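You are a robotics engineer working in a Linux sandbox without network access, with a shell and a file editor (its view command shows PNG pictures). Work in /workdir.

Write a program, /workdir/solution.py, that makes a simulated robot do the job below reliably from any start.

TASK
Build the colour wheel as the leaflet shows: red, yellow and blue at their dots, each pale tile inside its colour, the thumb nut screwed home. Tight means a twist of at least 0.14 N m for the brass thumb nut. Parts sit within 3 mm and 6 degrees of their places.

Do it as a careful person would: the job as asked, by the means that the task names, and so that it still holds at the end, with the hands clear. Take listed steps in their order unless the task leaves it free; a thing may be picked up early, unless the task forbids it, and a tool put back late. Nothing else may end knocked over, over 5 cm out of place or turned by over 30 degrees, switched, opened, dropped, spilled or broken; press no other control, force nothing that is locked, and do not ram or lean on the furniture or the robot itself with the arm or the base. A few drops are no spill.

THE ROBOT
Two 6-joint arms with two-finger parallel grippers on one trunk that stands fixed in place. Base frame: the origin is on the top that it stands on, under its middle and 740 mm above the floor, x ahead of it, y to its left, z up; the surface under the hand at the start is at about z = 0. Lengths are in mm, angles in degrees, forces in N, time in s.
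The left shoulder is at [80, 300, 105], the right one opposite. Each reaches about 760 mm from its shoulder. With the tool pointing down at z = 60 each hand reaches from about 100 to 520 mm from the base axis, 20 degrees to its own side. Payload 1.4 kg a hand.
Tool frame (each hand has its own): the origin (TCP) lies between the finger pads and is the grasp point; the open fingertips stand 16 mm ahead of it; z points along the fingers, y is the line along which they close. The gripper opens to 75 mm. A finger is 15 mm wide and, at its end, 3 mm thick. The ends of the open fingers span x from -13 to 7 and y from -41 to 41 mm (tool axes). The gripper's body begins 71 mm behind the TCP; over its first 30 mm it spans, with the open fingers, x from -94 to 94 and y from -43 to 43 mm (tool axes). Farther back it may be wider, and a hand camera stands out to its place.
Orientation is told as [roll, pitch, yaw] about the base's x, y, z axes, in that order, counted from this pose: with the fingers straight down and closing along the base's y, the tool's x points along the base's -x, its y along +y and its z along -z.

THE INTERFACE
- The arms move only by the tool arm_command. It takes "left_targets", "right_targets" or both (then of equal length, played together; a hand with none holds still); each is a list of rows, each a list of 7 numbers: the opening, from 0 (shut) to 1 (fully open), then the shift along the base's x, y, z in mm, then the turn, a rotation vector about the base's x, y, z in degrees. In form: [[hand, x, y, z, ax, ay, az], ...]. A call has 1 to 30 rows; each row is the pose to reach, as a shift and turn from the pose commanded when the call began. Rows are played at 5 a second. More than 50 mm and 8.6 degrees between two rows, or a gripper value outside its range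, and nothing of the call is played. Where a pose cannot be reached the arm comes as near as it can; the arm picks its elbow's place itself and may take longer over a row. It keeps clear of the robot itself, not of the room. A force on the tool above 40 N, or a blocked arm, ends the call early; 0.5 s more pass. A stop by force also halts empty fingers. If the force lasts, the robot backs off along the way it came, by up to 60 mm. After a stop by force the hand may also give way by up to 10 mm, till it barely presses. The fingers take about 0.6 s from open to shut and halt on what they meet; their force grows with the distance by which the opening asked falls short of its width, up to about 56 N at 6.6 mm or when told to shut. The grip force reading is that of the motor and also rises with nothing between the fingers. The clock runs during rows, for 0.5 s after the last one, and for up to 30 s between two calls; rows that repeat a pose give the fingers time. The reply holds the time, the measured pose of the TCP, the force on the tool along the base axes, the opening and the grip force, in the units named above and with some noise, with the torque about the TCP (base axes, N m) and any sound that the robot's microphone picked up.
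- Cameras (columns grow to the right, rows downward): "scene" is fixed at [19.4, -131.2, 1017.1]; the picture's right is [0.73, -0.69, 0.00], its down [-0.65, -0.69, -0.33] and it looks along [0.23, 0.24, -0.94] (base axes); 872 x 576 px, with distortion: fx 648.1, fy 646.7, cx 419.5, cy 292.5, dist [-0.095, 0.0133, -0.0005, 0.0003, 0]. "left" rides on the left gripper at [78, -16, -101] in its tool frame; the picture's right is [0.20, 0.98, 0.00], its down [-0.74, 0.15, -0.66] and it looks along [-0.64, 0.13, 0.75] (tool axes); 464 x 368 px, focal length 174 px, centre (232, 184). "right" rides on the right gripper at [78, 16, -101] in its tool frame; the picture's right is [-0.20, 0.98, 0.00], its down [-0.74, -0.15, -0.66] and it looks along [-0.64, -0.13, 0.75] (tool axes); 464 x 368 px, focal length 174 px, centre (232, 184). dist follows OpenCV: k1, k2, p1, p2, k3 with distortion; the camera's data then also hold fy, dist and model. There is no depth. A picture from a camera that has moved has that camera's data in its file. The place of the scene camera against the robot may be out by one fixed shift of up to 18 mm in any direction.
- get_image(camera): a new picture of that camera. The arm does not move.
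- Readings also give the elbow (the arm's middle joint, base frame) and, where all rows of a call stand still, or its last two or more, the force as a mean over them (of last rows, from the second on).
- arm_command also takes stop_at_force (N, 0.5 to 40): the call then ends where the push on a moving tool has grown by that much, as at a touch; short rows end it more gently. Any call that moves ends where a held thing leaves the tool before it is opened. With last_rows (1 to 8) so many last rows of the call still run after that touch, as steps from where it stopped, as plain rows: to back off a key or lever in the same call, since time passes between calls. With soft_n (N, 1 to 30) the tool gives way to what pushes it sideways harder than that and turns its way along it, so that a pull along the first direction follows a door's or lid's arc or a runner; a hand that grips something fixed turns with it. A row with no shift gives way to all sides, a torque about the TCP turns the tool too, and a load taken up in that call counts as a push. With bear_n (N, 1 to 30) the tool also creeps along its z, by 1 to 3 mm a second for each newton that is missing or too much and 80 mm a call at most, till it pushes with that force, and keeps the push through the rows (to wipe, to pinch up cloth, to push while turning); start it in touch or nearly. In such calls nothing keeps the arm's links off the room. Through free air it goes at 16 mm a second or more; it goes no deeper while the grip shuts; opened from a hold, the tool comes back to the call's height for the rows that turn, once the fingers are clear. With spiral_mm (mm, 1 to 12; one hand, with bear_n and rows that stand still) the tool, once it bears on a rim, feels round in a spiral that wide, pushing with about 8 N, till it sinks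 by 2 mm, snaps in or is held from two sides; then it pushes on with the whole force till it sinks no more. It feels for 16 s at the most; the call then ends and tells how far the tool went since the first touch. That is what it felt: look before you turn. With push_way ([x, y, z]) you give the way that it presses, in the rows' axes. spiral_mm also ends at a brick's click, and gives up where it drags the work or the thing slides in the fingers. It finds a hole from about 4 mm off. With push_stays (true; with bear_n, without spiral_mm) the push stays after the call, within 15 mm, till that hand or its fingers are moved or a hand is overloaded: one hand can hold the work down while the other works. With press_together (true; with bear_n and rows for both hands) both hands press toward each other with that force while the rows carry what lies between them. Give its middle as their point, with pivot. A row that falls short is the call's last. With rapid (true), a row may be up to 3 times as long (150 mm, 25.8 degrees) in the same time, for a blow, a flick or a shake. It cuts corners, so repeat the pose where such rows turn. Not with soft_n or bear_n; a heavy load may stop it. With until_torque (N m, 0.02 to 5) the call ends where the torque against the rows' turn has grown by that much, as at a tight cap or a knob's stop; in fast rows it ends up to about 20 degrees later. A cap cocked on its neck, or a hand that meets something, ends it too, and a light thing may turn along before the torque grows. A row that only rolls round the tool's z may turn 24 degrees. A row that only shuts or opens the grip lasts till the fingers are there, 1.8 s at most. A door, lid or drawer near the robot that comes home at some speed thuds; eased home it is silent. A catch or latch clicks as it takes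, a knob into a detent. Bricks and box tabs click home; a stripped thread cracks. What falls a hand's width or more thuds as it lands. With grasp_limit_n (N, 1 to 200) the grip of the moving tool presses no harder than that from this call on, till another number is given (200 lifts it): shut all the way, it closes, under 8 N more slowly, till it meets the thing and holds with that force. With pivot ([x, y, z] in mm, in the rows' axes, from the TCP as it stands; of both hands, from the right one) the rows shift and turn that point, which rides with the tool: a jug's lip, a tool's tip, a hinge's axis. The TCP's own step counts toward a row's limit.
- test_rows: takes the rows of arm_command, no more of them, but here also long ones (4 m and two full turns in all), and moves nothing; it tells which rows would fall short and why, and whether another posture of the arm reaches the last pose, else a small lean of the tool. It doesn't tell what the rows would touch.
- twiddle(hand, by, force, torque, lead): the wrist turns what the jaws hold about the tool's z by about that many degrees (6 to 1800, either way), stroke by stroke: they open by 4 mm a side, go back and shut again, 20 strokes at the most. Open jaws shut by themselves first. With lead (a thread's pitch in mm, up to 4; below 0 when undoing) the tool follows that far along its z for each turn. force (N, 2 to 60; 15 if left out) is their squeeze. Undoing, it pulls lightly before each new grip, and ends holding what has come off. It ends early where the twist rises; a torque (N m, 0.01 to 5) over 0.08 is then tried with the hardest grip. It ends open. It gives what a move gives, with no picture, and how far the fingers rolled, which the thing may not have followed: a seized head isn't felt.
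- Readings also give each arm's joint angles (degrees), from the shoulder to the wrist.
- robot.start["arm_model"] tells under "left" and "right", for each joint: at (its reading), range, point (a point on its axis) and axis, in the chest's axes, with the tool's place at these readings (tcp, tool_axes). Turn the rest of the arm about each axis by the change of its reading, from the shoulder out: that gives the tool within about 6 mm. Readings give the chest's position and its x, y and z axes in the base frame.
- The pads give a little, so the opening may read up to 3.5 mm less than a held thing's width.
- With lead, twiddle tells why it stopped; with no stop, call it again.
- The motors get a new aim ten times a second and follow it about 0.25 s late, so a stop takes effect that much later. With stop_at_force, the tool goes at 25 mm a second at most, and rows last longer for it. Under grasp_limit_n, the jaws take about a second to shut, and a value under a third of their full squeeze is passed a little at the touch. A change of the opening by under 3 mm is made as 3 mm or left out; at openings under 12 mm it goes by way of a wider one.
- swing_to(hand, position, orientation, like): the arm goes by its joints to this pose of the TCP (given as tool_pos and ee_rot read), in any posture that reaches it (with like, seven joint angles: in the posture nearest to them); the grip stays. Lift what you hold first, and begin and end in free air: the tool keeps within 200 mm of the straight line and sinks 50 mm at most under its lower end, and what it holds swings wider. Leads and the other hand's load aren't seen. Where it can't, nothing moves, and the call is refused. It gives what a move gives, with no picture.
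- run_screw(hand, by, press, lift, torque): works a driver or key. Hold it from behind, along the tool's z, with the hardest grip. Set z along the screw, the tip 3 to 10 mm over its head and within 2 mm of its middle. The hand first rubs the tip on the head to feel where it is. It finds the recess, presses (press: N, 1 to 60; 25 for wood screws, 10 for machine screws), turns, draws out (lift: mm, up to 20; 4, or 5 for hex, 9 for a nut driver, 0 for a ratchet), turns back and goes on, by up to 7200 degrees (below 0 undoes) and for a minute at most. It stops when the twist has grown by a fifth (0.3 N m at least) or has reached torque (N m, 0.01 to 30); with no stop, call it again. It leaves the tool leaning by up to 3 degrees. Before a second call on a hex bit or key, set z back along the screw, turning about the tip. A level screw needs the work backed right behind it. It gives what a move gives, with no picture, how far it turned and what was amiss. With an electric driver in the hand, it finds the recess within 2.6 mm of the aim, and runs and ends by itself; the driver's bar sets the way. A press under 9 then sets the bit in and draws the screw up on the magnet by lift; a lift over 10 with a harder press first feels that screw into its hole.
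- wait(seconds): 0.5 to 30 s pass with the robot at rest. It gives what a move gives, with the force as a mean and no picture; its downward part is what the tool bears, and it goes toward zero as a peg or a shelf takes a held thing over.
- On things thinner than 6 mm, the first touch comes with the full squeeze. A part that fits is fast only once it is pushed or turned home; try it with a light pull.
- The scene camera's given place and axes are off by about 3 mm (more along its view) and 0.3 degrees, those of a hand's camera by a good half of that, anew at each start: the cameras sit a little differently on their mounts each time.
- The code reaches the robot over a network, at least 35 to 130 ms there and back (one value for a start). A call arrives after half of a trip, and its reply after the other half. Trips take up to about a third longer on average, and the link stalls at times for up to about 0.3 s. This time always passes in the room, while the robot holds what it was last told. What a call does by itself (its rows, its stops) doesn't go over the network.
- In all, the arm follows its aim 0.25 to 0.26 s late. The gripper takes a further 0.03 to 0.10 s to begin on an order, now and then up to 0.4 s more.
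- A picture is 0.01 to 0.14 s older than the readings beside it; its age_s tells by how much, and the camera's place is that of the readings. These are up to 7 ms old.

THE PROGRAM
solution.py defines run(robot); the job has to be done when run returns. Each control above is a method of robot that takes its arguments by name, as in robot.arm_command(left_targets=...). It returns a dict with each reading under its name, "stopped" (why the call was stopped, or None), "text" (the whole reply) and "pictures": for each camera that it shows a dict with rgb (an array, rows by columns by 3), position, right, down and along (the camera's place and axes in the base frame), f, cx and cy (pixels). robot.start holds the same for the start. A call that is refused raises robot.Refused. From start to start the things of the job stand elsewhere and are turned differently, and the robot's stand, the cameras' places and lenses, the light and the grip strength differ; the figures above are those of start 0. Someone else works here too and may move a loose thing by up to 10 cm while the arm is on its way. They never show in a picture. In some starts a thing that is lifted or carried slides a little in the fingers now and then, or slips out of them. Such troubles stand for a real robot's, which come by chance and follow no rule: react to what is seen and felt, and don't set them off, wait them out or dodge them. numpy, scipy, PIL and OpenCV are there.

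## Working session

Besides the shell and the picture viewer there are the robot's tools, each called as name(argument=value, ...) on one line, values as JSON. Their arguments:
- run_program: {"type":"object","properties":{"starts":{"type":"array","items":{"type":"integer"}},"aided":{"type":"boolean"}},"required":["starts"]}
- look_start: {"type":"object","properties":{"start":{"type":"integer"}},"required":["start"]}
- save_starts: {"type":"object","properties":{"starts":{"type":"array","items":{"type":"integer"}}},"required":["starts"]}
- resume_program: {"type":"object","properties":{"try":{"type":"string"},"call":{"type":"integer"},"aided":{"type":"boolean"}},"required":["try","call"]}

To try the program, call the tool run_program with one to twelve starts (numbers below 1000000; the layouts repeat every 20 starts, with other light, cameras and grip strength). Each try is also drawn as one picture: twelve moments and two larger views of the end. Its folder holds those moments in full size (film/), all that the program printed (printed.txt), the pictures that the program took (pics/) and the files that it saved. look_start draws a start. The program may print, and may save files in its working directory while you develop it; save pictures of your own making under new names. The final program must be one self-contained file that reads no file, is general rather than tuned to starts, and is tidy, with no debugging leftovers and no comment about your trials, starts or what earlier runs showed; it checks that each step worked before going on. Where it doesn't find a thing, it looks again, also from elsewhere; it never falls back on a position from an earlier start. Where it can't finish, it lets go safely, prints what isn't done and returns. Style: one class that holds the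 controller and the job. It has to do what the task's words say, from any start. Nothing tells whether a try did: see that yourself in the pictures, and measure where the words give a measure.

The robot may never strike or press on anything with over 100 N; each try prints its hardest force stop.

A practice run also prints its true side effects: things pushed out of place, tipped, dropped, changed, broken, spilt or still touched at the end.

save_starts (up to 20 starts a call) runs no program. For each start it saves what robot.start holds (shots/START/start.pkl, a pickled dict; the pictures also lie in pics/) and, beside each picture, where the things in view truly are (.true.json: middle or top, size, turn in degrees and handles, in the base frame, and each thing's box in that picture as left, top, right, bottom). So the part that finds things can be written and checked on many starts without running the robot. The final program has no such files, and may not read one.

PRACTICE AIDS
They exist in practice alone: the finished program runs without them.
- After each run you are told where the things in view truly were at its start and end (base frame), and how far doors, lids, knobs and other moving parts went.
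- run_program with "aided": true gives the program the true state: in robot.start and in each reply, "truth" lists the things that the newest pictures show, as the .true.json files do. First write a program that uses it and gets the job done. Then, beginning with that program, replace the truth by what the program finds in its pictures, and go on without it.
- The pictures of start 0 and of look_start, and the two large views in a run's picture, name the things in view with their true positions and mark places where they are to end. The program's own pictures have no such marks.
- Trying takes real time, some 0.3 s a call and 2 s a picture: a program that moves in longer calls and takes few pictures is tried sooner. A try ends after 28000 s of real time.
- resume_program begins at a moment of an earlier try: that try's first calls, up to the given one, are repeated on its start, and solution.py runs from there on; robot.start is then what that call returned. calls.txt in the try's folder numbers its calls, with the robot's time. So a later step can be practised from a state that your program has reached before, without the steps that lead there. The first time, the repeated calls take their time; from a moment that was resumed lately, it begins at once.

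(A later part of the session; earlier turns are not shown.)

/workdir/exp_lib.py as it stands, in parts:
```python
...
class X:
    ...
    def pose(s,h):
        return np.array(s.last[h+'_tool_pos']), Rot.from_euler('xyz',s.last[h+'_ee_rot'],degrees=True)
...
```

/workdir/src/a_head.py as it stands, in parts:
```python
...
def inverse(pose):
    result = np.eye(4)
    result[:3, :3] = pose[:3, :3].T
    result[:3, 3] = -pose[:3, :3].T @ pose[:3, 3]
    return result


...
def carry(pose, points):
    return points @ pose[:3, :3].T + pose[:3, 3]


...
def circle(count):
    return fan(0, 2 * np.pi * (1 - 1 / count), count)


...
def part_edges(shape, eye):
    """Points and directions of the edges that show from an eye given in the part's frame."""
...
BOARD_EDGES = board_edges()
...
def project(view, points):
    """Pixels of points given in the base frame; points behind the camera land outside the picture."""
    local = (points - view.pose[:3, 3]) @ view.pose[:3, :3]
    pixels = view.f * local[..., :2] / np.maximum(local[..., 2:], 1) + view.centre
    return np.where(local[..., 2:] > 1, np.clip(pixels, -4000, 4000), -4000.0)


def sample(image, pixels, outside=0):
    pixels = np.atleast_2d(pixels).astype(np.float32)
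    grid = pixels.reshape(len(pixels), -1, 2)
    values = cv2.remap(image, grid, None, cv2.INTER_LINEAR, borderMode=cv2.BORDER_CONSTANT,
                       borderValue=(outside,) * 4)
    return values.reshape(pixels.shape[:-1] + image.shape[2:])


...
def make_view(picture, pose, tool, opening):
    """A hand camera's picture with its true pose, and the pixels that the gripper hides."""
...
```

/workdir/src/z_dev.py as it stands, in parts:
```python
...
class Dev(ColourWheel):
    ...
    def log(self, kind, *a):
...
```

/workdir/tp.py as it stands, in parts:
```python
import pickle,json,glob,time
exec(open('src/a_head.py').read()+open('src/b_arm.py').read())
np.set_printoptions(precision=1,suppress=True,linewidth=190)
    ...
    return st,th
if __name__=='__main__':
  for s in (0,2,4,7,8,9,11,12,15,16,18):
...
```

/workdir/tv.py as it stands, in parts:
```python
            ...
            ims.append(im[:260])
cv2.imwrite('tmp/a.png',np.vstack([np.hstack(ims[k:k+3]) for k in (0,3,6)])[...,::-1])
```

```bash
cd /workdir && cut -c1-190 runs/006_start1/notes.txt | head -150
```

```text
   3.2 c2 p1 calib left [-0.00 -0.02 -0.02 -0.82 1.58 0.00] [0.00 0.00 -0.00] 0.48 worst 0.01 board [341.58 -2.83 22.00] -3.09
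   7.9 c4 p2 calib left [-0.00 0.25 -0.07 -0.89 1.63 1.31] [0.08 0.80 0.65] 1.49 worst 0.54 board [345.53 -4.17 22.16] -1.78
  12.1 c6 p3 calib left [-0.00 0.55 -0.22 -1.05 1.74 1.42] [-0.09 0.42 0.22] 2.83 worst 1.41 board [346.09 -5.71 22.17] -1.77
  16.2 c8 p4 calib left [-0.00 0.54 -0.19 -1.05 1.79 1.57] [0.05 0.17 -0.01] 2.79 worst 1.58 board [345.67 -5.13 22.46] -1.57
  20.4 c10 p5 calib left [-0.00 0.26 0.08 -1.01 1.78 1.80] [-0.06 0.61 -0.66] 1.34 worst 2.06 board [346.68 -3.27 22.17] -0.86
  23.6 c12 p6   saw large blue tile 0.95 [357.10 331.73 4.50] 5.14 [219.89 0.62 0.65]
  23.6 c12 p6   saw pale green tile 1.00 [376.12 211.64 3.40] -29.20 [96.21 0.26 0.76]
  23.6 c12 p6   saw pale purple tile 0.99 [308.43 217.89 3.99] 150.78 [308.29 0.16 0.81]
  23.6 c12 p6   saw spacer 0.77 [443.57 196.94 3.26] 0.00 [28.65 0.57 0.57]
  29.6 c14 p7   saw large yellow tile 0.99 [265.47 349.52 4.47] 160.64 [49.07 0.77 0.99]
  29.6 c14 p7   saw pale orange tile 0.94 [242.13 228.83 5.89] 20.53 [14.65 0.32 0.99]
  29.6 c14 p7   saw pale yellow tile 0.93 [376.55 210.08 2.04] -29.11 [85.19 0.32 0.64]
  29.6 c14 p7   saw pale red tile 0.85 [308.09 216.74 3.90] 151.27 [326.65 0.19 0.72]
  40.9 c18 p9   saw large orange tile 0.90 [452.22 317.43 2.27] -20.64 [23.39 0.83 0.77]
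  40.9 c18 p9   saw spacer 0.81 [444.11 195.26 1.44] 0.00 [30.93 0.53 0.78]
  50.2 c21 p10 calib right [0.00 -0.05 -0.04 0.16 0.03 0.00] [0.00 0.04 -0.04] 5.78 worst 0.01 board [341.18 -7.64 22.00] -1.68
  55.5 c23 p11 calib right [-0.00 0.83 -0.09 -0.74 -0.13 -0.74] [1.16 -1.49 -1.43] 10.14 worst 1.72 board [340.88 -3.31 22.51] -0.80
  59.8 c25 p12 calib right [0.00 0.78 -0.10 -0.65 -0.05 -1.04] [1.29 -1.48 -1.42] 9.75 worst 2.07 board [340.80 -3.60 21.94] -0.79
  64.0 c27 p13 calib right [-0.00 0.86 -0.01 -0.72 -0.07 -0.45] [0.54 -1.85 -1.69] 10.45 worst 2.41 board [342.32 -4.31 22.40] -1.52
  68.1 c29 p14 calib right [0.00 0.21 0.65 -0.69 -0.06 -0.71] [0.44 -0.58 -3.58] 6.71 worst 3.99 board [340.08 -4.77 22.32] -1.20
  71.3 c31 p15   saw large purple tile 0.85 [431.15 -218.94 0.98] -167.72 [286.11 0.48 0.42]
  71.3 c31 p15   saw large red tile 0.85 [335.47 -225.67 3.30] 13.70 [2.38 0.71 0.77]
  76.1 c33 p16   saw large green tile 0.89 [235.63 -235.39 4.83] -0.14 [122.50 0.48 0.65]
  76.1 c33 p16   saw large red tile 0.88 [334.96 -225.60 2.08] 14.58 [3.50 0.74 0.78]
  80.9 c35 p17   saw pale blue tile 0.86 [238.05 -331.72 7.56] 76.09 [210.65 0.14 0.89]
  86.3 c37 p18   saw pointer 0.79 [302.17 -383.84 0.90] 6.06 [38.25 0.32 0.35]
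  86.3 c37 p18 plan large blue tile left cost 0.14 yaw -75.00 lean 0.00 relay False
  98.6 c40 p19 refit 0.92 129 [-0.95 -2.74 0.14] z 4.57 [221.58 0.58 0.57]
 102.6 c41 p19 ease free miss [0.07 -0.63 0.42 0.08 -0.13 0.08] F [-0.20 -1.60 0.60]
 102.6 c42 p20 refit 0.95 113 [-0.13 0.26 -0.09] z 4.49 [221.21 0.56 0.49]
 103.9 c43 p20 shut 11.20 59.90 off [-0.15 0.41 -0.74]
 105.4 c45 p21 grip 0.90 86 change [0.23 0.31 0.76 0.65 0.75 0.33] at [0.68 0.30 28.48]
 112.1 c47 p22 grip 0.95 88 change [-0.51 0.30 0.45 1.06 1.29 0.01] at [1.09 -0.12 28.01]
 115.6 c48 p22 ease free miss [-0.45 0.21 -1.33 -0.04 -0.06 0.02] F [-0.20 0.60 0.00]
 115.6 c49 p23 grip 0.94 85 change [0.13 -0.07 0.58 0.23 -1.43 0.54] at [0.96 0.00 27.44]
 115.6 c49 p23 lineup [0.12 0.30 11.97 0.27 -1.35 0.42] board [344.48 -3.37 21.05] [0.24 -0.13 -1.19]
 120.2 c50 p23 ease push miss [0.02 0.31 2.59 0.05 -0.13 0.17] F [-0.30 -0.10 2.10]
 120.2 c50 p23 height 2.59 attempt 0
 120.2 c51 p24 grip 0.58 86 change [-0.02 -0.85 -0.41 -0.99 -4.09 -2.72] at [0.16 -0.22 27.88]
 120.2 c51 p24   probe [0.16 -1.09 2.70 -1.11 -4.10 -2.68] board moved [0.37 0.12 -0.12 -0.08 -0.01 0.08]
 123.3 c52 p24 ease push miss [-0.49 -0.09 5.28 -0.37 -0.10 0.06] F [1.20 1.40 3.10]
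 123.3 c52 p24 final height 2.28
 126.0 c55 p25 seated 0.70 128 [0.92 -1.34 0.56 -3.22 -2.28 -2.56]
 126.0 c55 p25 CHECKPOINT large blue tile
 126.0 c55 p25 plan large yellow tile left cost 0.30 yaw 165.00 lean 0.00 relay False
 132.0 c57 p26 refit 0.95 147 [0.09 0.83 0.53] z 4.98 [51.01 0.77 1.00]
 136.0 c58 p26 ease free miss [-0.08 -0.11 1.05 0.10 0.02 -0.02] F [-0.90 0.20 -0.90]
 136.0 c59 p27 refit 0.93 135 [-0.15 0.42 -0.05] z 4.92 [46.78 0.83 0.91]
 137.3 c60 p27 shut 11.20 59.50 off [-0.27 0.55 -1.30]
 138.8 c62 p28 grip 0.96 106 change [-0.17 -0.29 0.72 -0.39 1.12 0.37] at [-0.49 0.32 29.07]
 145.2 c64 p29 grip 0.97 105 change [1.20 -0.10 0.72 0.05 -5.19 -0.00] at [0.72 0.08 28.39]
 148.5 c65 p29 ease free miss [-1.01 1.25 -1.40 0.21 0.05 -0.09] F [-0.70 0.90 -0.30]
 148.5 c66 p30 grip 0.96 105 change [-0.39 -0.04 -0.22 0.84 0.17 -0.65] at [0.37 0.22 28.63]
 148.5 c66 p30 lineup [-0.29 -1.88 11.45 0.62 -0.00 -0.88] board [345.55 -4.29 22.87] [0.06 -0.19 -1.17]
 151.5 c67 p30 ease free miss [0.94 -0.43 1.82 -0.20 -0.27 -0.12] F [-0.80 -0.10 -1.00]
 151.5 c68 p31 grip 0.97 106 change [0.70 0.05 0.53 -0.55 -1.04 0.55] at [1.00 -0.00 28.06]
 151.5 c68 p31 lineup [-0.10 1.80 15.58 -0.22 -1.10 0.40] board [345.08 -4.57 22.63] [0.06 -0.20 -1.18]
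 154.6 c69 p31 ease free miss [0.12 -0.65 0.09 0.07 0.06 0.16] F [0.80 -1.90 1.10]
 154.6 c70 p32 grip 0.91 105 change [-0.19 -0.20 -0.15 1.01 0.61 -0.40] at [0.89 0.24 28.22]
 154.6 c70 p32 lineup [-0.46 0.51 12.73 0.90 0.68 -0.20] board [345.36 -4.77 22.84] [-0.01 -0.18 -1.22]
 159.2 c71 p32 ease push miss [-0.14 0.17 2.00 -0.22 -0.12 0.01] F [0.50 -0.50 0.70]
 159.2 c71 p32 height 2.00 attempt 0
 159.2 c72 p33 grip 0.60 105 change [-1.23 -0.18 -0.76 -1.20 3.01 1.89] at [-0.21 0.71 29.05]
 159.2 c72 p33   probe [-1.58 0.27 1.89 -1.03 2.76 1.89] board moved [-0.37 0.13 -0.19 0.06 -0.04 0.00]
 162.3 c73 p33 ease push miss [-0.35 -0.03 4.78 -0.35 0.03 -0.10] F [0.50 1.00 2.10]
 162.3 c73 p33 final height 1.78
 165.0 c76 p34 seated 0.66 145 [-3.97 0.60 -1.88 -0.30 4.79 0.30]
 165.0 c76 p34 CHECKPOINT large yellow tile
 165.0 c76 p34 plan large red tile right cost 0.38 yaw -60.00 lean 0.00 relay False
 175.2 c79 p35 refit 0.80 134 [0.97 0.40 -0.39] z 1.70 [2.83 0.72 0.80]
 179.2 c80 p35 ease free miss [-0.01 -0.11 2.49 -0.04 -0.03 0.16] F [0.60 0.20 2.00]
 179.2 c81 p36 refit 0.95 111 [0.25 -0.80 -0.75] z 0.95 [3.01 0.72 0.71]
 182.3 c82 p36 ease free miss [-0.36 0.71 3.13 0.24 -0.04 -0.01] F [1.30 -0.80 4.00]
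 182.3 c83 p37 refit 0.94 111 [0.04 0.29 0.04] z 0.98 [2.86 0.71 0.74]
 185.5 c84 p37 ease free miss [-0.33 0.11 3.00 0.16 -0.25 0.02] F [0.10 -0.70 5.20]
 185.5 c85 p38 refit 0.92 112 [0.07 -0.40 -0.40] z 0.60 [2.47 0.72 0.65]
 186.7 c86 p38 shut 11.50 59.40 off [-0.48 -0.55 -3.27]
 188.3 c88 p39 grip 0.86 79 change [-1.58 0.46 0.32 -0.01 -0.19 8.45] at [0.96 -1.13 31.46]
 192.4 c90 p40 grip 0.81 81 change [-0.81 0.67 1.87 1.22 -0.09 -0.62] at [1.93 -1.61 29.61]
 195.8 c91 p40 ease free miss [-0.42 -1.43 -5.01 -0.04 0.30 -0.29] F [-0.70 -0.60 0.70]
 195.8 c92 p41 grip 0.79 80 change [0.04 0.66 0.26 0.19 1.48 -0.10] at [2.53 -1.33 29.35]
 195.8 c92 p41 lineup [-0.23 0.00 7.98 0.12 1.76 -0.37] board [338.35 -5.16 20.39] [-0.52 0.07 -0.99]
 200.0 c93 p41 ease push miss [-1.45 0.54 1.55 0.37 0.83 -0.35] F [1.90 1.20 4.20]
 200.0 c93 p41 height 1.59 attempt 0
 200.0 c94 p42 grip 0.67 78 change [-0.52 -0.05 4.08 -1.01 -1.42 -2.09] at [2.65 -1.72 25.26]
 200.0 c94 p42   probe [-0.77 -0.07 5.75 -0.61 -0.46 -2.61] board moved [-0.37 0.48 -0.38 -0.10 -0.16 0.20]
 203.1 c95 p42 ease push miss [-1.57 0.43 4.45 0.51 0.45 -0.44] F [-2.10 -1.10 2.20]
 203.1 c95 p42 final height 1.48
 205.8 c98 p43 seated 0.73 124 [-0.47 2.23 4.67 1.23 -0.04 -0.32]
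 205.8 c98 p43 CHECKPOINT large red tile
 205.8 c98 p43 plan large purple tile right cost 0.71 yaw -120.00 lean 0.00 relay False
 213.1 c100 p44 refit 0.78 125 [0.12 -1.03 1.90] z 2.88 [284.15 0.51 0.40]
 217.1 c101 p44 ease free miss [1.30 -0.28 1.65 0.10 -0.48 0.09] F [-0.50 0.90 2.20]
 217.1 c102 p45 refit 0.80 115 [0.00 -1.16 -0.49] z 2.40 [287.29 0.52 0.37]
 220.2 c103 p45 ease free miss [1.24 -0.61 2.04 -0.31 -0.45 0.01] F [-1.30 -1.00 1.20]
 220.2 c104 p46 refit 0.80 114 [0.01 -0.83 0.03] z 2.43 [286.08 0.51 0.40]
 223.2 c105 p46 ease free miss [1.33 -1.32 1.91 -0.41 -0.42 -0.06] F [0.70 1.10 3.00]
 223.2 c106 p47 refit 0.78 114 [0.07 -0.09 0.19] z 2.61 [287.75 0.52 0.38]
 224.5 c107 p47 shut 11.50 60.00 off [0.65 -2.44 -1.89]
 226.1 c109 p48 grip 0.87 89 change [-0.80 1.02 0.21 0.96 -2.24 2.49] at [-1.31 -1.20 30.19]
 233.8 c112 p49 grip 0.80 94 change [3.60 1.75 2.65 3.44 -7.38 -1.72] at [2.08 0.85 27.46]
 237.1 c113 p49 ease free miss [-2.75 0.47 -5.88 4.84 -5.06 -0.03] F [-1.60 -2.10 0.10]
 237.1 c114 p50 grip 0.67 95 change [-1.43 -0.31 0.80 -1.55 3.15 -0.47] at [0.99 -0.29 26.91]
 237.1 c114 p50 lineup [1.43 0.63 7.27 -3.37 -3.53 -0.67] board [338.09 -3.85 22.72] [-0.08 -0.08 -0.66]
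 240.3 c115 p50 ease free miss [-0.75 3.20 -0.25 2.02 -1.60 0.18] F [-0.50 -0.90 1.10]
 240.3 c116 p51 grip 0.79 91 change [-1.18 -0.32 -0.99 -0.70 3.79 1.74] at [0.20 -1.08 28.01]
 240.3 c116 p51 lineup [3.24 0.78 12.07 -1.21 1.20 1.78] board [337.87 -4.22 22.29] [-0.11 -0.01 -0.54]
 243.3 c117 p51 ease free miss [0.04 -1.29 -3.07 -0.34 0.28 0.17] F [-1.60 -1.00 -1.30]
 243.3 c118 p52 grip 0.84 91 change [1.98 0.80 1.97 2.39 -2.30 -1.09] at [1.86 0.14 25.96]
 243.3 c118 p52 lineup [1.44 0.26 11.72 2.33 -1.84 -0.71] board [338.42 -4.80 22.41] [-0.07 0.02 -0.79]
 246.4 c119 p52 ease free miss [0.41 -0.26 2.75 0.11 -0.15 -0.09] F [-1.00 -0.70 0.10]
 246.4 c120 p53 grip 0.56 94 change [1.07 0.19 0.84 -0.82 -0.14 2.82] at [2.49 0.94 25.04]
 246.4 c120 p53 lineup [1.89 -0.74 16.45 -0.88 -0.36 2.76] board [339.12 -5.36 22.47] [-0.08 -0.03 -0.79]
 249.4 c121 p53 ease free miss [0.25 1.34 1.00 0.16 -0.25 0.11] F [2.50 2.20 0.90]
 249.4 c122 p54 grip 0.65 94 change [1.21 1.47 1.27 4.97 -0.43 -3.58] at [4.28 1.08 23.62]
 249.4 c122 p54 lineup [2.49 -0.85 15.14 4.71 -0.65 -3.71] board [338.26 -4.29 22.41] [-0.07 0.02 -0.58]
 254.5 c123 p54 ease push miss [0.31 3.97 13.42 1.99 -0.50 -0.33] F [0.80 0.60 5.30]
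 254.5 c123 p54 height 13.48 attempt 0
 254.5 c124 p55 grip 0.63 92 change [-3.44 -1.38 -1.86 -4.96 3.04 1.14] at [1.67 -1.20 25.91]
 254.5 c124 p55   probe [1.47 0.44 11.66 -4.15 1.08 0.82] board moved [0.59 -0.32 -0.45 -0.18 -0.24 -0.08]
 258.1 c125 p55 ease free miss [0.37 3.04 1.03 0.73 -0.05 -0.47] F [-3.10 -2.70 -1.00]
 258.1 c126 p56 grip 0.66 91 change [-2.94 -1.31 -1.78 -4.18 2.00 0.76] at [1.98 -0.80 25.78]
 258.1 c126 p56 lineup [1.94 0.88 12.06 -3.69 1.16 0.42] board [338.73 -6.08 23.01] [-0.34 -0.04 -0.72]
 261.2 c127 p56 ease free miss [-1.07 1.34 -3.83 0.22 0.41 -0.01] F [-2.80 -1.20 -1.00]
 261.2 c128 p57 grip 0.83 89 change [-2.04 -2.24 -3.03 -3.16 2.50 0.76] at [-0.75 -1.37 29.03]
 261.2 c128 p57 lineup [-0.93 -0.68 6.32 -2.77 2.57 0.80] board [339.17 -6.50 22.51] [-0.31 -0.04 -0.78]
 264.4 c129 p57 ease free miss [-0.91 -0.67 -5.93 -0.58 0.16 0.14] F [-1.60 -0.90 -1.90]
 264.4 c130 p58 grip 0.91 91 change [1.12 0.91 1.38 1.08 -2.37 -0.60] at [0.60 -0.90 27.64]
 264.4 c130 p58 lineup [0.17 -0.17 8.29 0.81 -1.79 -0.34] board [338.89 -5.84 22.61] [-0.30 -0.01 -0.88]
 268.7 c131 p58 ease push miss [1.39 -3.60 10.69 -0.01 -0.40 0.12] F [1.90 1.90 2.90]
 268.7 c131 p58 height 10.66 attempt 1
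 268.7 c132 p59 grip 0.82 90 change [-0.46 -0.51 -0.94 0.31 1.08 0.45] at [-0.03 -1.00 28.61]
 268.7 c132 p59   probe [-3.00 -5.23 9.69 -0.00 1.05 0.48] board moved [-0.11 0.89 -0.42 0.11 -0.13 0.12]
 272.3 c133 p59 ease free miss [1.20 -4.29 6.50 -0.54 -0.45 0.31] F [0.40 0.50 -0.10]
 272.3 c134 p60 grip 0.94 89 change [-0.41 -0.64 -0.73 0.59 1.28 0.40] at [-0.13 -0.90 28.40]
 272.3 c134 p60 lineup [-3.81 -6.37 18.81 -0.11 1.66 0.54] board [338.71 -4.55 22.46] [-0.19 -0.08 -0.72]
 275.6 c135 p60 ease free miss [-0.35 -2.27 -2.50 -0.56 0.35 0.08] F [-0.20 -0.20 -1.00]
 275.6 c136 p61 grip 0.55 97 change [1.83 1.55 -0.06 1.93 0.49 3.76] at [2.16 -0.16 28.37]
 275.6 c136 p61 lineup [-0.15 -1.02 10.19 1.84 1.25 3.81] board [338.06 -4.21 22.44] [-0.07 -0.04 -0.70]
 278.6 c137 p61 ease free miss [-0.78 1.26 -2.58 0.06 0.44 0.01] F [-0.40 -0.10 -0.20]
 278.6 c138 p62 grip 0.73 96 change [0.03 -0.06 -0.03 0.06 1.42 -0.15] at [2.13 -0.10 28.41]
 278.6 c138 p62 lineup [0.61 0.14 10.10 0.42 1.63 -0.15] board [338.36 -3.83 22.29] [-0.08 -0.07 -0.66]
 283.1 c139 p62 ease push miss [0.49 0.98 4.63 0.43 -0.58 0.67] F [0.80 0.40 0.80]
 283.1 c139 p62 height 4.65 attempt 2
 283.1 c140 p63 grip 0.80 92 change [0.54 1.42 0.69 2.12 0.51 -1.68] at [3.55 -0.45 27.62]
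 283.1 c140 p63   probe [2.47 2.14 5.31 1.78 -0.07 -0.74] board moved [0.93 -0.78 0.06 0.05 -0.00 -0.29]
 286.7 c141 p63 ease free miss [0.49 -0.50 1.03 -0.10 -0.38 -0.05] F [-1.20 -1.20 -0.70]
 286.7 c142 p64 grip 0.64 90 change [1.34 2.76 2.31 2.71 2.79 -2.58] at [5.03 -0.49 25.92]
 286.7 c142 p64 lineup [1.60 1.55 15.99 2.26 2.72 -2.48] board [338.67 -4.11 22.52] [-0.03 -0.02 -0.84]
 290.0 c143 p64 ease free miss [-0.42 3.47 -0.17 0.82 -0.04 0.16] F [-1.30 -0.20 -1.00]
```

```bash
cd /workdir && ls runs/006_start1/pics | head -5; cat > ov.py <<'E'
"""ov.py run pic... : overlay the logged fits, enlarged"""
import sys,pickle,glob
exec(open('src/a_head.py').read()+open('src/b_arm.py').read())
np.set_printoptions(precision=2,suppress=True,linewidth=190)
def load(run):
    ev=pickle.load(open(f'runs/{run}/log.pkl','rb'))[0]
    files=sorted(f for f in glob.glob(f'runs/{run}/pics/*.png') if not f.split('/')[-1].startswith('000_'))
    V={}
    for e in ev:
        if e[0]=='view': V[e[1]]=SimpleNamespace(n=e[1],side=e[2],cam=e[3],pose=e[4],tool=e[5],width=e[6],joints=e[7],fits=[],file=files[len(V)])
        if e[0]=='fit' and e[1] in V: V[e[1]].fits.append(e[2:])
    return V
def rgb(v): return cv2.imread(v.file)[...,::-1].copy()
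def view_of(v): return make_view(dict(v.cam,rgb=rgb(v)),v.pose,v.tool,v.width+1)
def draw(v,fits=None,box=(120,70,350,240),s=3,mark=True):
    view=view_of(v); im=cv2.resize(rgb(v),None,fx=s,fy=s,interpolation=cv2.INTER_CUBIC)
    for f in (v.fits if fits is None else fits) if mark else []:
        P=part_edges(globals()[f[0]],carry(inverse(f[1]),v.pose[:3,3]))[0] if f[0] else BOARD_EDGES[0]
        u=project(view,carry(f[1],P)); u=u[sample(view.hidden,u,1)==0]
        for p in (u+.5)*s-.5: cv2.circle(im,tuple(np.round(p*8).astype(int)),9,(0,255,255) if f[0] else (255,0,255),-1,cv2.LINE_AA,3)
    im=im[box[1]*s:box[3]*s,box[0]*s:box[2]*s].copy(); cv2.putText(im,str(v.n),(5,22),0,.8,(255,0,0),2); return im
def sheet(ims,cols=2,name='tmp/a.png'):
    ims=ims+[ims[0]*0]*(-len(ims)%cols)
    cv2.imwrite(name,np.vstack([np.hstack(ims[k:k+cols]) for k in range(0,len(ims),cols)])[...,::-1])
if __name__=='__main__':
    V=load(sys.argv[1]); full='-f' in sys.argv; raw='-r' in sys.argv
    N=[int(a) for a in sys.argv[2:] if a[0]!='-']
    sheet([draw(V[n],box=(0,0,464,270),s=1,mark=not raw) if full else draw(V[n],mark=not raw) for n in N],3 if full else 2)
E
python3 ov.py 006_start1 20 23 24 25 49 54
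```

```text
000_left.json
000_left.png
000_right.json
000_right.png
000_scene.json
```

View /workdir/tmp/a.png

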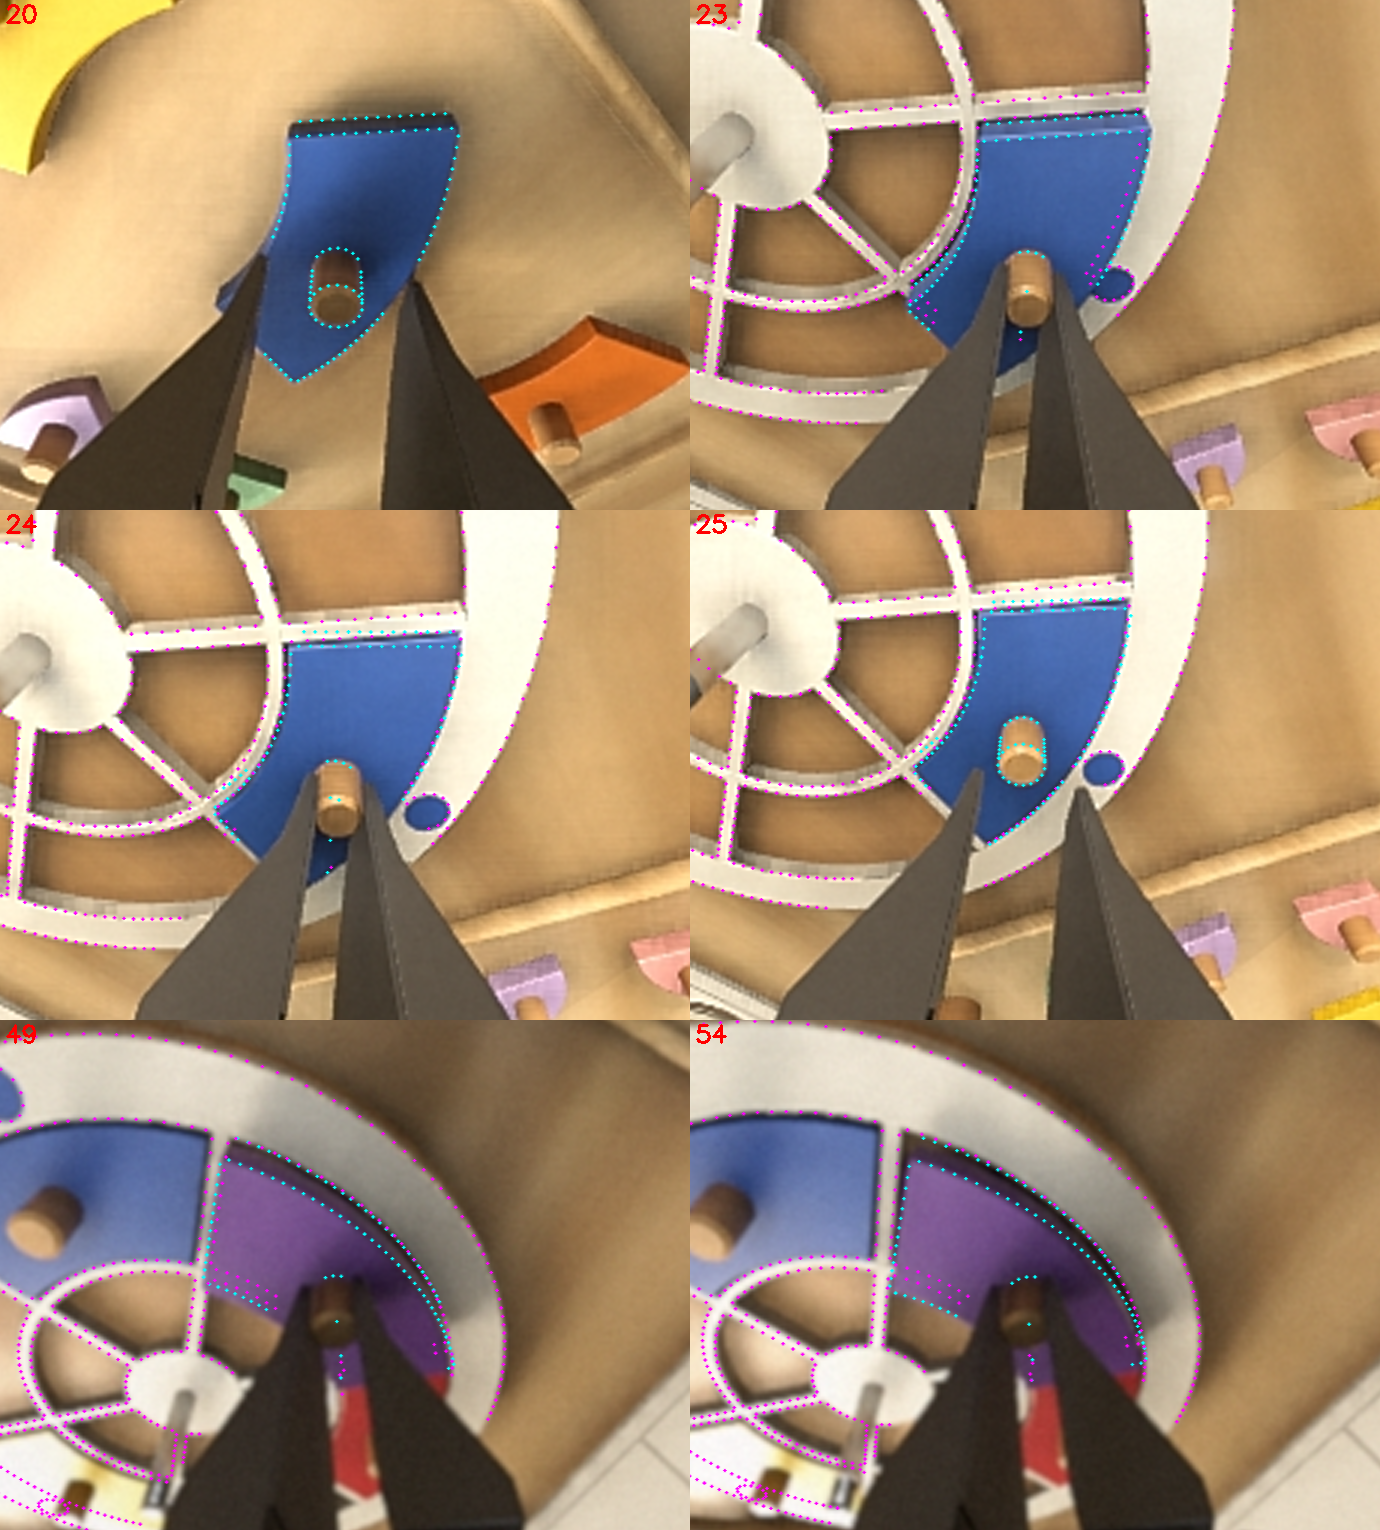

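```bash
cd /workdir && for s in 9 0; do grep -v "saw\|free miss" runs/006_start$s/notes.txt | cut -c1-170 | head -$((s==9?95:45)); echo; done; tail -1 runs/006_start9/notes.txt
```

```text
   3.2 c2 p1 calib left [-0.00 0.05 0.05 2.43 1.46 0.01] [0.00 0.01 -0.01] 0.92 worst 0.02 board [351.70 -0.64 22.00] 3.47
   8.1 c4 p2 calib left [0.00 0.05 0.03 2.54 1.63 -1.27] [-0.41 0.71 0.56] 0.64 worst 0.42 board [350.43 -1.41 22.04] 2.23
  12.4 c6 p3 calib left [-0.00 0.19 -0.12 2.47 1.71 -2.12] [0.17 0.51 0.21] 0.91 worst 1.46 board [349.83 -2.01 22.06] 1.31
  16.8 c8 p4 calib left [0.00 0.19 0.03 2.41 1.80 -1.80] [-0.06 0.09 -0.26] 1.23 worst 2.08 board [349.41 -2.14 22.62] 1.64
  21.0 c10 p5 calib left [-0.00 -0.06 0.49 2.21 1.80 -2.06] [-0.38 1.05 -1.62] -0.06 worst 3.23 board [351.20 -0.09 22.23] 1.85
  50.5 c21 p10 calib right [-0.00 -0.03 -0.03 -0.77 0.44 -0.00] [0.00 0.01 -0.01] 1.49 worst 0.01 board [355.69 -6.76 22.00] 2.44
  55.9 c23 p11 calib right [0.00 0.59 -0.05 -1.24 0.43 1.86] [-0.55 2.06 1.73] 4.63 worst 0.79 board [363.49 -5.90 22.23] 0.61
  60.1 c25 p12 calib right [-0.00 0.60 0.02 -1.26 0.47 1.42] [-0.08 2.21 1.85] 4.96 worst 1.21 board [362.44 -6.26 21.99] 0.68
  64.3 c27 p13 calib right [0.00 0.61 0.05 -1.27 0.46 1.70] [-0.49 2.29 1.96] 5.05 worst 1.58 board [363.49 -5.43 22.47] 0.32
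  68.6 c29 p14 calib right [-0.00 0.38 0.13 -1.08 0.48 0.83] [-0.45 2.63 1.65] 3.40 worst 2.23 board [361.23 -5.46 22.16] 1.52
  86.4 c37 p18 plan large blue tile left cost 0.11 yaw -75.00 lean 0.00 relay False
  97.2 c40 p19 refit 0.92 131 [-1.28 -2.95 0.37] z 4.42 [221.62 0.62 0.48]
 101.3 c42 p20 refit 0.87 111 [0.32 0.92 -0.33] z 4.11 [220.27 0.63 0.45]
 102.6 c43 p20 shut 11.20 53.90 off [-0.26 0.80 0.52]
 104.0 c45 p21 grip 0.82 85 change [-0.16 -0.07 -0.31 -0.15 -0.34 -0.16] at [0.82 -0.17 28.29]
 110.8 c47 p22 grip 0.92 85 change [-0.09 0.20 0.01 -0.42 0.42 -0.02] at [1.03 -0.20 28.28]
 114.2 c49 p23 grip 0.93 85 change [0.17 -0.23 -0.14 -0.48 -0.18 -0.07] at [0.76 -0.10 28.42]
 114.2 c49 p23 lineup [0.29 -0.40 12.97 -0.56 -0.31 0.20] board [349.08 -0.78 21.03] [0.16 -0.05 1.49]
 118.9 c50 p23 ease push miss [0.37 0.67 1.23 0.03 -0.16 -0.05] F [-0.30 0.40 1.00]
 118.9 c50 p23 height 1.23 attempt 0
 118.9 c51 p24 grip 0.65 83 change [-0.32 0.46 1.86 0.40 -3.50 -1.28] at [1.30 -0.30 26.57]
 118.9 c51 p24   probe [-0.02 0.21 2.92 0.25 -3.49 -1.45] board moved [0.44 0.29 -0.23 -0.02 -0.01 0.14]
 122.0 c52 p24 ease push miss [0.57 0.66 3.99 -0.11 -0.31 -0.05] F [1.50 -1.00 1.60]
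 122.0 c52 p24 final height 0.99
 124.8 c55 p25 seated 0.79 125 [-1.19 3.23 5.48 1.63 -0.72 0.71]
 124.8 c55 p25 CHECKPOINT large blue tile
 124.8 c55 p25 plan large yellow tile left cost 0.22 yaw 165.00 lean 0.00 relay False
 130.5 c57 p26 refit 0.93 148 [-0.86 0.53 0.14] z 4.50 [47.49 0.79 0.82]
 134.6 c59 p27 refit 0.92 135 [0.05 0.38 0.10] z 4.60 [47.60 0.82 0.74]
 135.9 c60 p27 shut 11.20 54.30 off [-0.69 -0.25 0.77]
 137.3 c62 p28 grip 0.95 104 change [-0.19 0.28 0.22 -0.59 0.84 0.66] at [-0.85 -0.22 27.51]
 143.4 c64 p29 grip 0.96 103 change [1.43 -0.18 0.94 0.11 -6.11 -0.24] at [0.60 -0.44 26.62]
 146.7 c66 p30 grip 0.96 103 change [-1.07 0.04 -0.56 0.10 1.23 -0.10] at [-0.40 -0.21 27.26]
 146.7 c66 p30 lineup [-0.20 -0.60 11.50 -0.11 0.86 -0.06] board [349.95 -1.58 23.20] [0.19 -0.28 1.46]
 151.4 c67 p30 ease push miss [-0.50 0.92 2.30 0.07 -0.14 -0.01] F [-1.10 0.50 -0.20]
 151.4 c67 p30 height 2.31 attempt 0
 151.4 c68 p31 grip 0.62 104 change [-1.06 0.37 -1.04 0.80 3.99 -1.90] at [-1.47 -0.30 28.35]
 151.4 c68 p31   probe [-2.18 -0.17 1.24 0.86 4.24 -1.84] board moved [-0.44 -0.26 -0.35 -0.08 0.07 -0.07]
 154.5 c69 p31 ease push miss [-0.23 1.01 4.80 -0.35 -0.17 0.19] F [-1.70 2.20 -0.90]
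 154.5 c69 p31 final height 1.80
 157.2 c72 p32 seated 0.58 144 [0.82 0.07 2.86 1.19 3.86 -1.30]
 157.2 c72 p32 CHECKPOINT large yellow tile
 157.2 c72 p32 plan large red tile right cost 0.72 yaw 150.00 lean 0.00 relay False
 168.4 c75 p33 refit 0.80 131 [-1.69 0.30 1.12] z 4.89 [2.62 0.78 0.76]
 172.5 c77 p34 refit 0.77 122 [-0.04 -0.47 -0.07] z 4.82 [1.98 0.78 0.71]
 173.8 c78 p34 shut 11.60 53.50 off [-0.13 -0.60 -0.18]
 175.4 c80 p35 grip 0.94 95 change [0.59 0.19 1.05 -0.04 -2.71 -0.22] at [0.62 -0.47 27.64]
 181.5 c82 p36 grip 0.92 92 change [-0.04 0.06 0.06 0.50 2.68 0.21] at [0.56 -0.50 27.58]
 184.8 c84 p37 grip 0.92 95 change [0.17 0.27 0.04 -0.09 -2.26 -0.38] at [0.57 -0.82 27.55]
 184.8 c84 p37 lineup [-0.91 -1.57 10.22 -0.48 -1.84 -0.17] board [362.77 -6.25 22.43] [0.03 0.02 1.40]
 187.8 c86 p38 grip 0.96 95 change [0.48 -0.35 0.84 -1.59 -1.30 0.91] at [1.15 -0.75 26.69]
 187.8 c86 p38 lineup [-0.35 -0.30 18.17 -1.18 -1.59 1.03] board [363.46 -6.94 22.21] [-0.01 0.03 1.36]
 191.1 c88 p39 grip 0.93 95 change [-0.09 -0.10 -0.13 0.74 0.44 -0.57] at [1.13 -0.61 26.82]
 191.1 c88 p39 lineup [-0.47 -2.42 12.88 0.57 0.56 -0.62] board [362.89 -6.38 22.36] [0.02 0.03 1.49]
 194.2 c90 p40 grip 0.93 95 change [-0.22 0.19 -0.23 -0.02 0.31 0.15] at [0.85 -0.66 27.06]
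 194.2 c90 p40 lineup [0.37 -0.73 12.89 0.12 0.24 0.08] board [362.75 -6.55 22.32] [-0.02 0.05 1.42]
 199.1 c91 p40 ease push miss [0.48 0.78 1.99 0.06 -0.14 0.21] F [-1.90 -1.40 -0.40]
 199.1 c91 p40 height 1.99 attempt 0
 199.1 c92 p41 grip 0.87 94 change [-1.20 0.05 -1.57 1.58 2.09 -0.76] at [-0.15 -0.11 28.67]
 199.1 c92 p41   probe [-1.37 0.18 0.61 1.61 2.01 -0.41] board moved [0.34 -0.37 -0.14 0.03 0.01 -0.14]
 202.1 c93 p41 ease push miss [0.47 0.88 4.80 0.19 -0.32 0.11] F [2.00 1.70 2.20]
 202.1 c93 p41 final height 1.80
 205.3 c96 p42 seated 0.79 121 [-2.41 0.48 -1.02 1.32 5.04 -0.97]
 205.3 c96 p42 CHECKPOINT large red tile
 205.3 c96 p42 plan large purple tile right cost 3.69 yaw -75.00 lean 20.00 relay False
 209.9 c98 p43 refit 0.93 144 [1.53 -0.97 0.07] z 3.20 [284.69 0.52 0.47]
 214.0 c100 p44 refit 0.88 116 [0.27 -1.36 0.53] z 3.75 [289.03 0.54 0.40]
 215.3 c101 p44 shut 11.20 53.80 off [1.69 -1.49 -0.52]
 216.9 c103 p45 grip 0.92 87 change [-0.89 -0.32 0.13 -1.91 0.11 -0.62] at [8.06 -0.95 27.82]
 224.4 c106 p46 grip 0.85 87 change [-0.00 0.35 0.26 0.71 -0.35 0.59] at [8.30 -0.85 27.47]
 227.9 c108 p47 grip 0.90 87 change [0.15 -0.48 -0.41 0.08 -0.84 0.55] at [7.95 -0.84 28.01]
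 227.9 c108 p47 lineup [-0.68 1.89 11.96 0.14 -1.39 0.48] board [360.76 -4.40 22.18] [-0.02 -0.26 1.40]
 230.9 c110 p48 grip 0.90 87 change [0.02 0.28 -0.26 0.75 -0.04 0.16] at [8.28 -0.74 28.18]
 230.9 c110 p48 lineup [0.83 0.71 13.86 0.54 -0.32 0.30] board [361.24 -4.93 22.27] [-0.03 -0.27 1.32]
 234.0 c112 p49 grip 0.97 89 change [-0.03 1.11 0.35 1.12 0.62 0.40] at [9.20 -0.50 27.50]
 234.0 c112 p49 lineup [-0.64 0.19 9.00 1.20 1.02 0.10] board [360.76 -4.38 22.40] [-0.04 -0.28 1.38]
 238.3 c113 p49 ease push miss [0.46 -0.19 1.40 0.07 -0.23 0.18] F [-0.10 0.50 0.40]
 238.3 c113 p49 height 1.40 attempt 0
 238.3 c114 p50 grip 0.85 86 change [-0.28 0.43 1.28 -0.66 -0.45 -0.01] at [9.23 -0.68 26.14]
 238.3 c114 p50   probe [-0.07 -0.42 2.92 -0.81 -0.55 0.18] board moved [-0.36 -0.04 -0.12 0.03 -0.03 0.05]
 241.4 c115 p50 ease push miss [0.45 0.00 4.21 0.24 -0.37 0.14] F [0.40 1.30 2.00]
 241.4 c115 p50 final height 1.21
 244.2 c118 p51 seated 0.73 142 [0.41 0.69 1.69 -1.14 -0.41 1.06]
 244.2 c118 p51 CHECKPOINT large purple tile
 244.2 c118 p51 plan large green tile right cost 0.14 yaw -30.00 lean 0.00 relay False
 250.6 c120 p52 refit 0.89 126 [2.36 1.13 -0.43] z 5.03 [127.52 0.57 0.54]
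 254.7 c122 p53 refit 0.88 129 [-0.56 0.71 0.87] z 5.90 [127.07 0.57 0.52]
 256.0 c123 p53 shut 11.60 54.10 off [-1.29 0.56 -1.35]
 257.6 c125 p54 grip 0.81 97 change [-0.52 -0.46 0.63 1.16 -0.80 0.80] at [1.62 -0.66 29.22]
 269.1 c128 p55 grip 0.89 101 change [-0.03 0.30 0.17 -2.01 0.14 -0.53] at [1.80 -0.43 29.05]
 272.3 c130 p56 grip 0.89 93 change [-0.92 1.34 1.79 -4.00 2.94 -1.05] at [3.31 0.27 27.30]
 272.3 c130 p56 lineup [-0.33 2.64 14.15 -3.90 2.54 -0.89] board [362.68 -5.76 23.03] [0.27 0.18 1.51]
 275.4 c132 p57 grip 0.84 93 change [0.08 0.00 0.34 -2.02 -0.42 -0.58] at [3.25 0.35 26.96]
 275.4 c132 p57 lineup [-0.71 0.38 13.26 -2.02 -0.59 -0.57] board [361.95 -6.34 22.99] [0.09 0.25 1.54]
 280.1 c133 p57 ease push miss [0.72 0.46 7.45 0.34 -0.45 0.01] F [0.90 -0.70 3.40]

   3.3 c2 p1 calib left [-0.00 -0.11 -0.10 -3.62 0.56 -0.01] [-0.00 0.02 -0.02] 2.89 worst 0.02 board [386.39 117.77 22.00] 1.59
   8.2 c4 p2 calib left [-0.00 -0.28 -0.09 -3.49 0.57 -1.75] [1.53 0.43 0.40] 2.30 worst 1.02 board [388.78 118.58 21.69] 0.15
  12.5 c6 p3 calib left [-0.00 -0.05 -0.12 -3.70 0.57 -0.49] [1.70 0.90 0.81] 3.46 worst 1.28 board [389.82 119.32 22.13] 1.28
  16.9 c8 p4 calib left [-0.00 -0.07 -0.11 -3.61 0.55 -0.84] [1.48 0.96 0.85] 3.25 worst 1.23 board [389.67 118.87 21.96] 0.70
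  21.2 c10 p5 calib left [0.00 0.20 -0.14 -3.85 0.55 -1.01] [1.52 0.93 0.97] 4.95 worst 1.20 board [390.43 118.03 21.90] 0.59
  51.3 c21 p10 calib right [0.00 -0.07 -0.06 -1.19 0.51 -0.01] [0.00 0.03 -0.03] 4.19 worst 0.01 board [393.90 109.60 22.00] -4.43
  57.0 c23 p11 calib right [-0.00 0.03 -0.06 -1.07 0.68 -2.90] [-1.26 -0.29 -0.33] 4.78 worst 0.75 board [383.73 109.26 22.06] -1.36
  61.3 c25 p12 calib right [0.00 0.36 -0.00 -1.40 0.76 -4.29] [0.28 0.23 0.08] 7.15 worst 1.75 board [380.46 111.12 22.07] -0.29
  65.6 c27 p13 calib right [0.00 0.47 0.04 -1.44 0.76 -3.99] [-0.07 -0.02 -0.10] 7.70 worst 2.48 board [381.92 111.73 22.69] -0.69
  69.8 c29 p14 calib right [-0.00 0.21 0.31 -1.40 0.77 -4.87] [-0.04 0.83 -1.45] 5.46 worst 2.98 board [378.16 112.74 22.75] 0.54
  89.8 c37 p18 plan large blue tile left cost 0.17 yaw -90.00 lean 0.00 relay False
 100.9 c40 p19 refit 0.99 127 [0.07 -2.37 1.24] z 6.06 [223.54 0.60 0.52]
 105.0 c42 p20 refit 0.97 112 [-0.60 0.73 0.10] z 6.17 [221.76 0.64 0.51]
 106.4 c43 p20 shut 11.40 56.00 off [-0.58 0.98 -0.05]
 108.0 c45 p21 grip 0.91 80 change [-0.25 0.26 0.86 0.44 0.55 -0.15] at [1.23 -0.24 27.68]
 114.4 c47 p22 grip 0.96 76 change [-0.05 0.05 0.56 -0.98 0.27 -0.07] at [1.28 -0.28 27.12]
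 118.0 c49 p23 grip 0.95 76 change [0.06 -0.45 0.11 -1.04 -0.48 -0.13] at [0.83 -0.22 27.01]
 118.0 c49 p23 lineup [0.14 0.12 12.51 -1.10 -0.54 -0.31] board [389.45 117.86 21.29] [0.21 0.03 0.69]
 122.8 c50 p23 ease push miss [0.82 0.33 2.95 0.07 -0.41 -0.09] F [0.40 0.50 1.80]
 122.8 c50 p23 height 2.94 attempt 0
 122.8 c51 p24 grip 0.76 79 change [-0.46 -0.46 -0.88 0.07 -1.30 -1.13] at [0.35 -0.69 27.87]
 122.8 c51 p24   probe [-0.95 -1.02 2.24 -0.38 -1.11 -1.36] board moved [0.44 0.16 0.16 -0.08 0.00 0.14]
 125.9 c52 p24 ease push miss [0.63 0.23 5.49 -0.09 -0.51 -0.19] F [-1.00 0.10 2.60]
 125.9 c52 p24 final height 2.48
 128.9 c55 p25 seated 0.86 101 [-0.14 -1.35 -0.19 -0.95 -0.11 0.57]
 128.9 c55 p25 CHECKPOINT large blue tile
 128.9 c55 p25 plan large yellow tile left cost 0.19 yaw -180.00 lean 0.00 relay False
 133.7 c57 p26 refit 0.94 145 [-1.49 -0.16 0.33] z 5.99 [48.84 0.71 0.85]
 137.9 c59 p27 refit 0.95 133 [-0.20 0.64 0.44] z 6.42 [47.38 0.77 0.84]
 139.3 c60 p27 shut 11.60 55.90 off [0.25 0.63 0.02]
 140.9 c62 p28 grip 0.98 105 change [0.03 -0.07 0.38 -0.59 0.17 0.42] at [0.29 0.07 28.10]
 147.1 c64 p29 grip 0.98 105 change [0.20 0.09 0.16 0.14 -0.61 -0.05] at [0.49 -0.03 27.94]
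 150.5 c66 p30 grip 0.99 105 change [-0.08 -0.02 0.01 0.18 0.28 -0.17] at [0.42 -0.01 27.93]
 150.5 c66 p30 lineup [-0.53 -0.42 11.63 0.26 0.31 -0.04] board [389.70 116.45 21.74] [-0.01 -0.01 0.65]
 155.3 c67 p30 ease push miss [0.51 0.49 7.42 -0.02 -0.25 0.14] F [-1.00 0.90 1.90]
 155.3 c67 p30 height 7.42 attempt 0
 155.3 c68 p31 grip 0.97 105 change [0.83 -0.12 1.12 -0.59 -0.90 0.42] at [1.27 0.09 26.82]
 155.3 c68 p31   probe [0.36 0.80 8.35 -0.26 -0.96 0.61] board moved [-0.19 -0.03 0.14 0.08 -0.02 -0.05]
 159.1 c70 p32 grip 1.00 106 change [-0.49 -0.01 -0.34 -0.26 0.95 0.32] at [-0.08 0.00 28.26]
 159.1 c70 p32 lineup [0.13 0.66 11.63 -0.53 0.93 0.46] board [389.64 116.24 22.00] [-0.04 -0.02 0.61]
 163.7 c71 p32 ease push miss [0.54 0.65 6.73 -0.08 -0.60 0.07] F [0.70 0.20 1.40]
 163.7 c71 p32 height 6.74 attempt 1
 163.7 c72 p33 grip 0.94 105 change [0.69 0.26 0.08 -0.35 -1.79 0.49] at [0.61 -0.27 28.22]
 163.7 c72 p33   probe [0.02 1.24 7.13 0.33 -1.69 0.52] board moved [-0.13 -0.05 -0.17 0.06 -0.01 0.00]
 167.5 c74 p34 grip 0.97 106 change [-0.08 0.01 -0.06 -0.09 0.21 -0.03] at [-0.17 -0.00 28.32]

 357.9 c178 p80 END real 393.03
```

```bash
cd /workdir && grep -v "saw\|free miss" runs/006_start0/notes.txt | cut -c1-170 | sed -n 46,80p; python3 ov.py 006_start0 30 31 33 24 -r
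```

```text
 167.5 c74 p34 lineup [0.90 0.13 12.81 -0.13 0.14 -0.26] board [389.96 116.61 22.23] [0.02 -0.05 0.68]
 170.6 c76 p35 grip 0.94 106 change [0.12 0.02 0.10 0.24 -0.25 -0.27] at [-0.04 -0.03 28.23]
 170.6 c76 p35 lineup [1.22 0.53 12.31 0.24 -0.21 -0.45] board [389.98 117.09 21.90] [0.03 -0.02 0.76]
 173.8 c78 p36 grip 1.00 105 change [0.18 -0.02 0.14 0.31 -0.30 -0.14] at [0.14 -0.00 28.10]
 173.8 c78 p36 lineup [0.41 -0.11 12.61 0.29 -0.26 -0.01] board [389.79 116.61 22.04] [0.01 -0.04 0.71]
 178.8 c79 p36 ease push miss [0.76 -0.60 8.06 -0.43 -0.58 -0.28] F [2.30 -0.70 3.70]
 178.8 c79 p36 height 8.07 attempt 2
 178.8 c80 p37 grip 0.93 106 change [0.26 0.24 -0.30 -0.50 -1.10 0.75] at [0.38 -0.24 28.40]
 178.8 c80 p37   probe [0.41 2.06 7.85 0.32 -1.37 0.45] board moved [-0.38 -0.14 -0.27 0.09 -0.03 -0.05]
 182.6 c82 p38 grip 0.99 105 change [-0.18 -0.00 -0.15 -0.38 0.28 0.28] at [-0.05 0.00 28.25]
 182.6 c82 p38 lineup [0.54 0.24 12.51 -0.34 0.17 0.34] board [390.17 117.33 22.16] [0.02 -0.05 0.75]
 187.3 c83 p38 ease push miss [0.63 -0.89 7.68 -0.43 -0.59 -0.34] F [-1.40 1.70 2.10]
 187.3 c83 p38 height 7.70 attempt 3
 187.3 c84 p39 grip 0.95 105 change [0.48 0.29 -0.13 -0.73 -1.48 0.84] at [0.42 -0.29 28.40]
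 187.3 c84 p39   probe [0.47 2.07 7.80 0.04 -1.68 0.52] board moved [-0.64 -0.80 -0.18 0.09 -0.02 -0.06]
 191.2 c86 p40 grip 1.00 105 change [0.10 -0.02 0.09 0.12 -0.12 -0.07] at [0.06 0.02 28.16]
 191.2 c86 p40 lineup [0.25 0.17 12.17 0.10 -0.09 -0.18] board [389.99 116.88 22.17] [-0.02 -0.02 0.75]
 196.0 c87 p40 ease push miss [0.30 -0.27 7.46 -0.38 -0.55 -0.31] F [0.40 1.00 2.00]
 196.0 c87 p40 height 7.47 attempt 4
 196.0 c88 p41 grip 0.94 105 change [0.31 0.33 -0.32 -0.66 -1.31 0.78] at [0.36 -0.30 28.49]
 196.0 c88 p41   probe [0.28 1.71 7.45 0.04 -1.56 0.50] board moved [-0.65 -0.43 -0.24 0.11 -0.06 -0.09]
 196.0 c88 p41 END real 214.78
```

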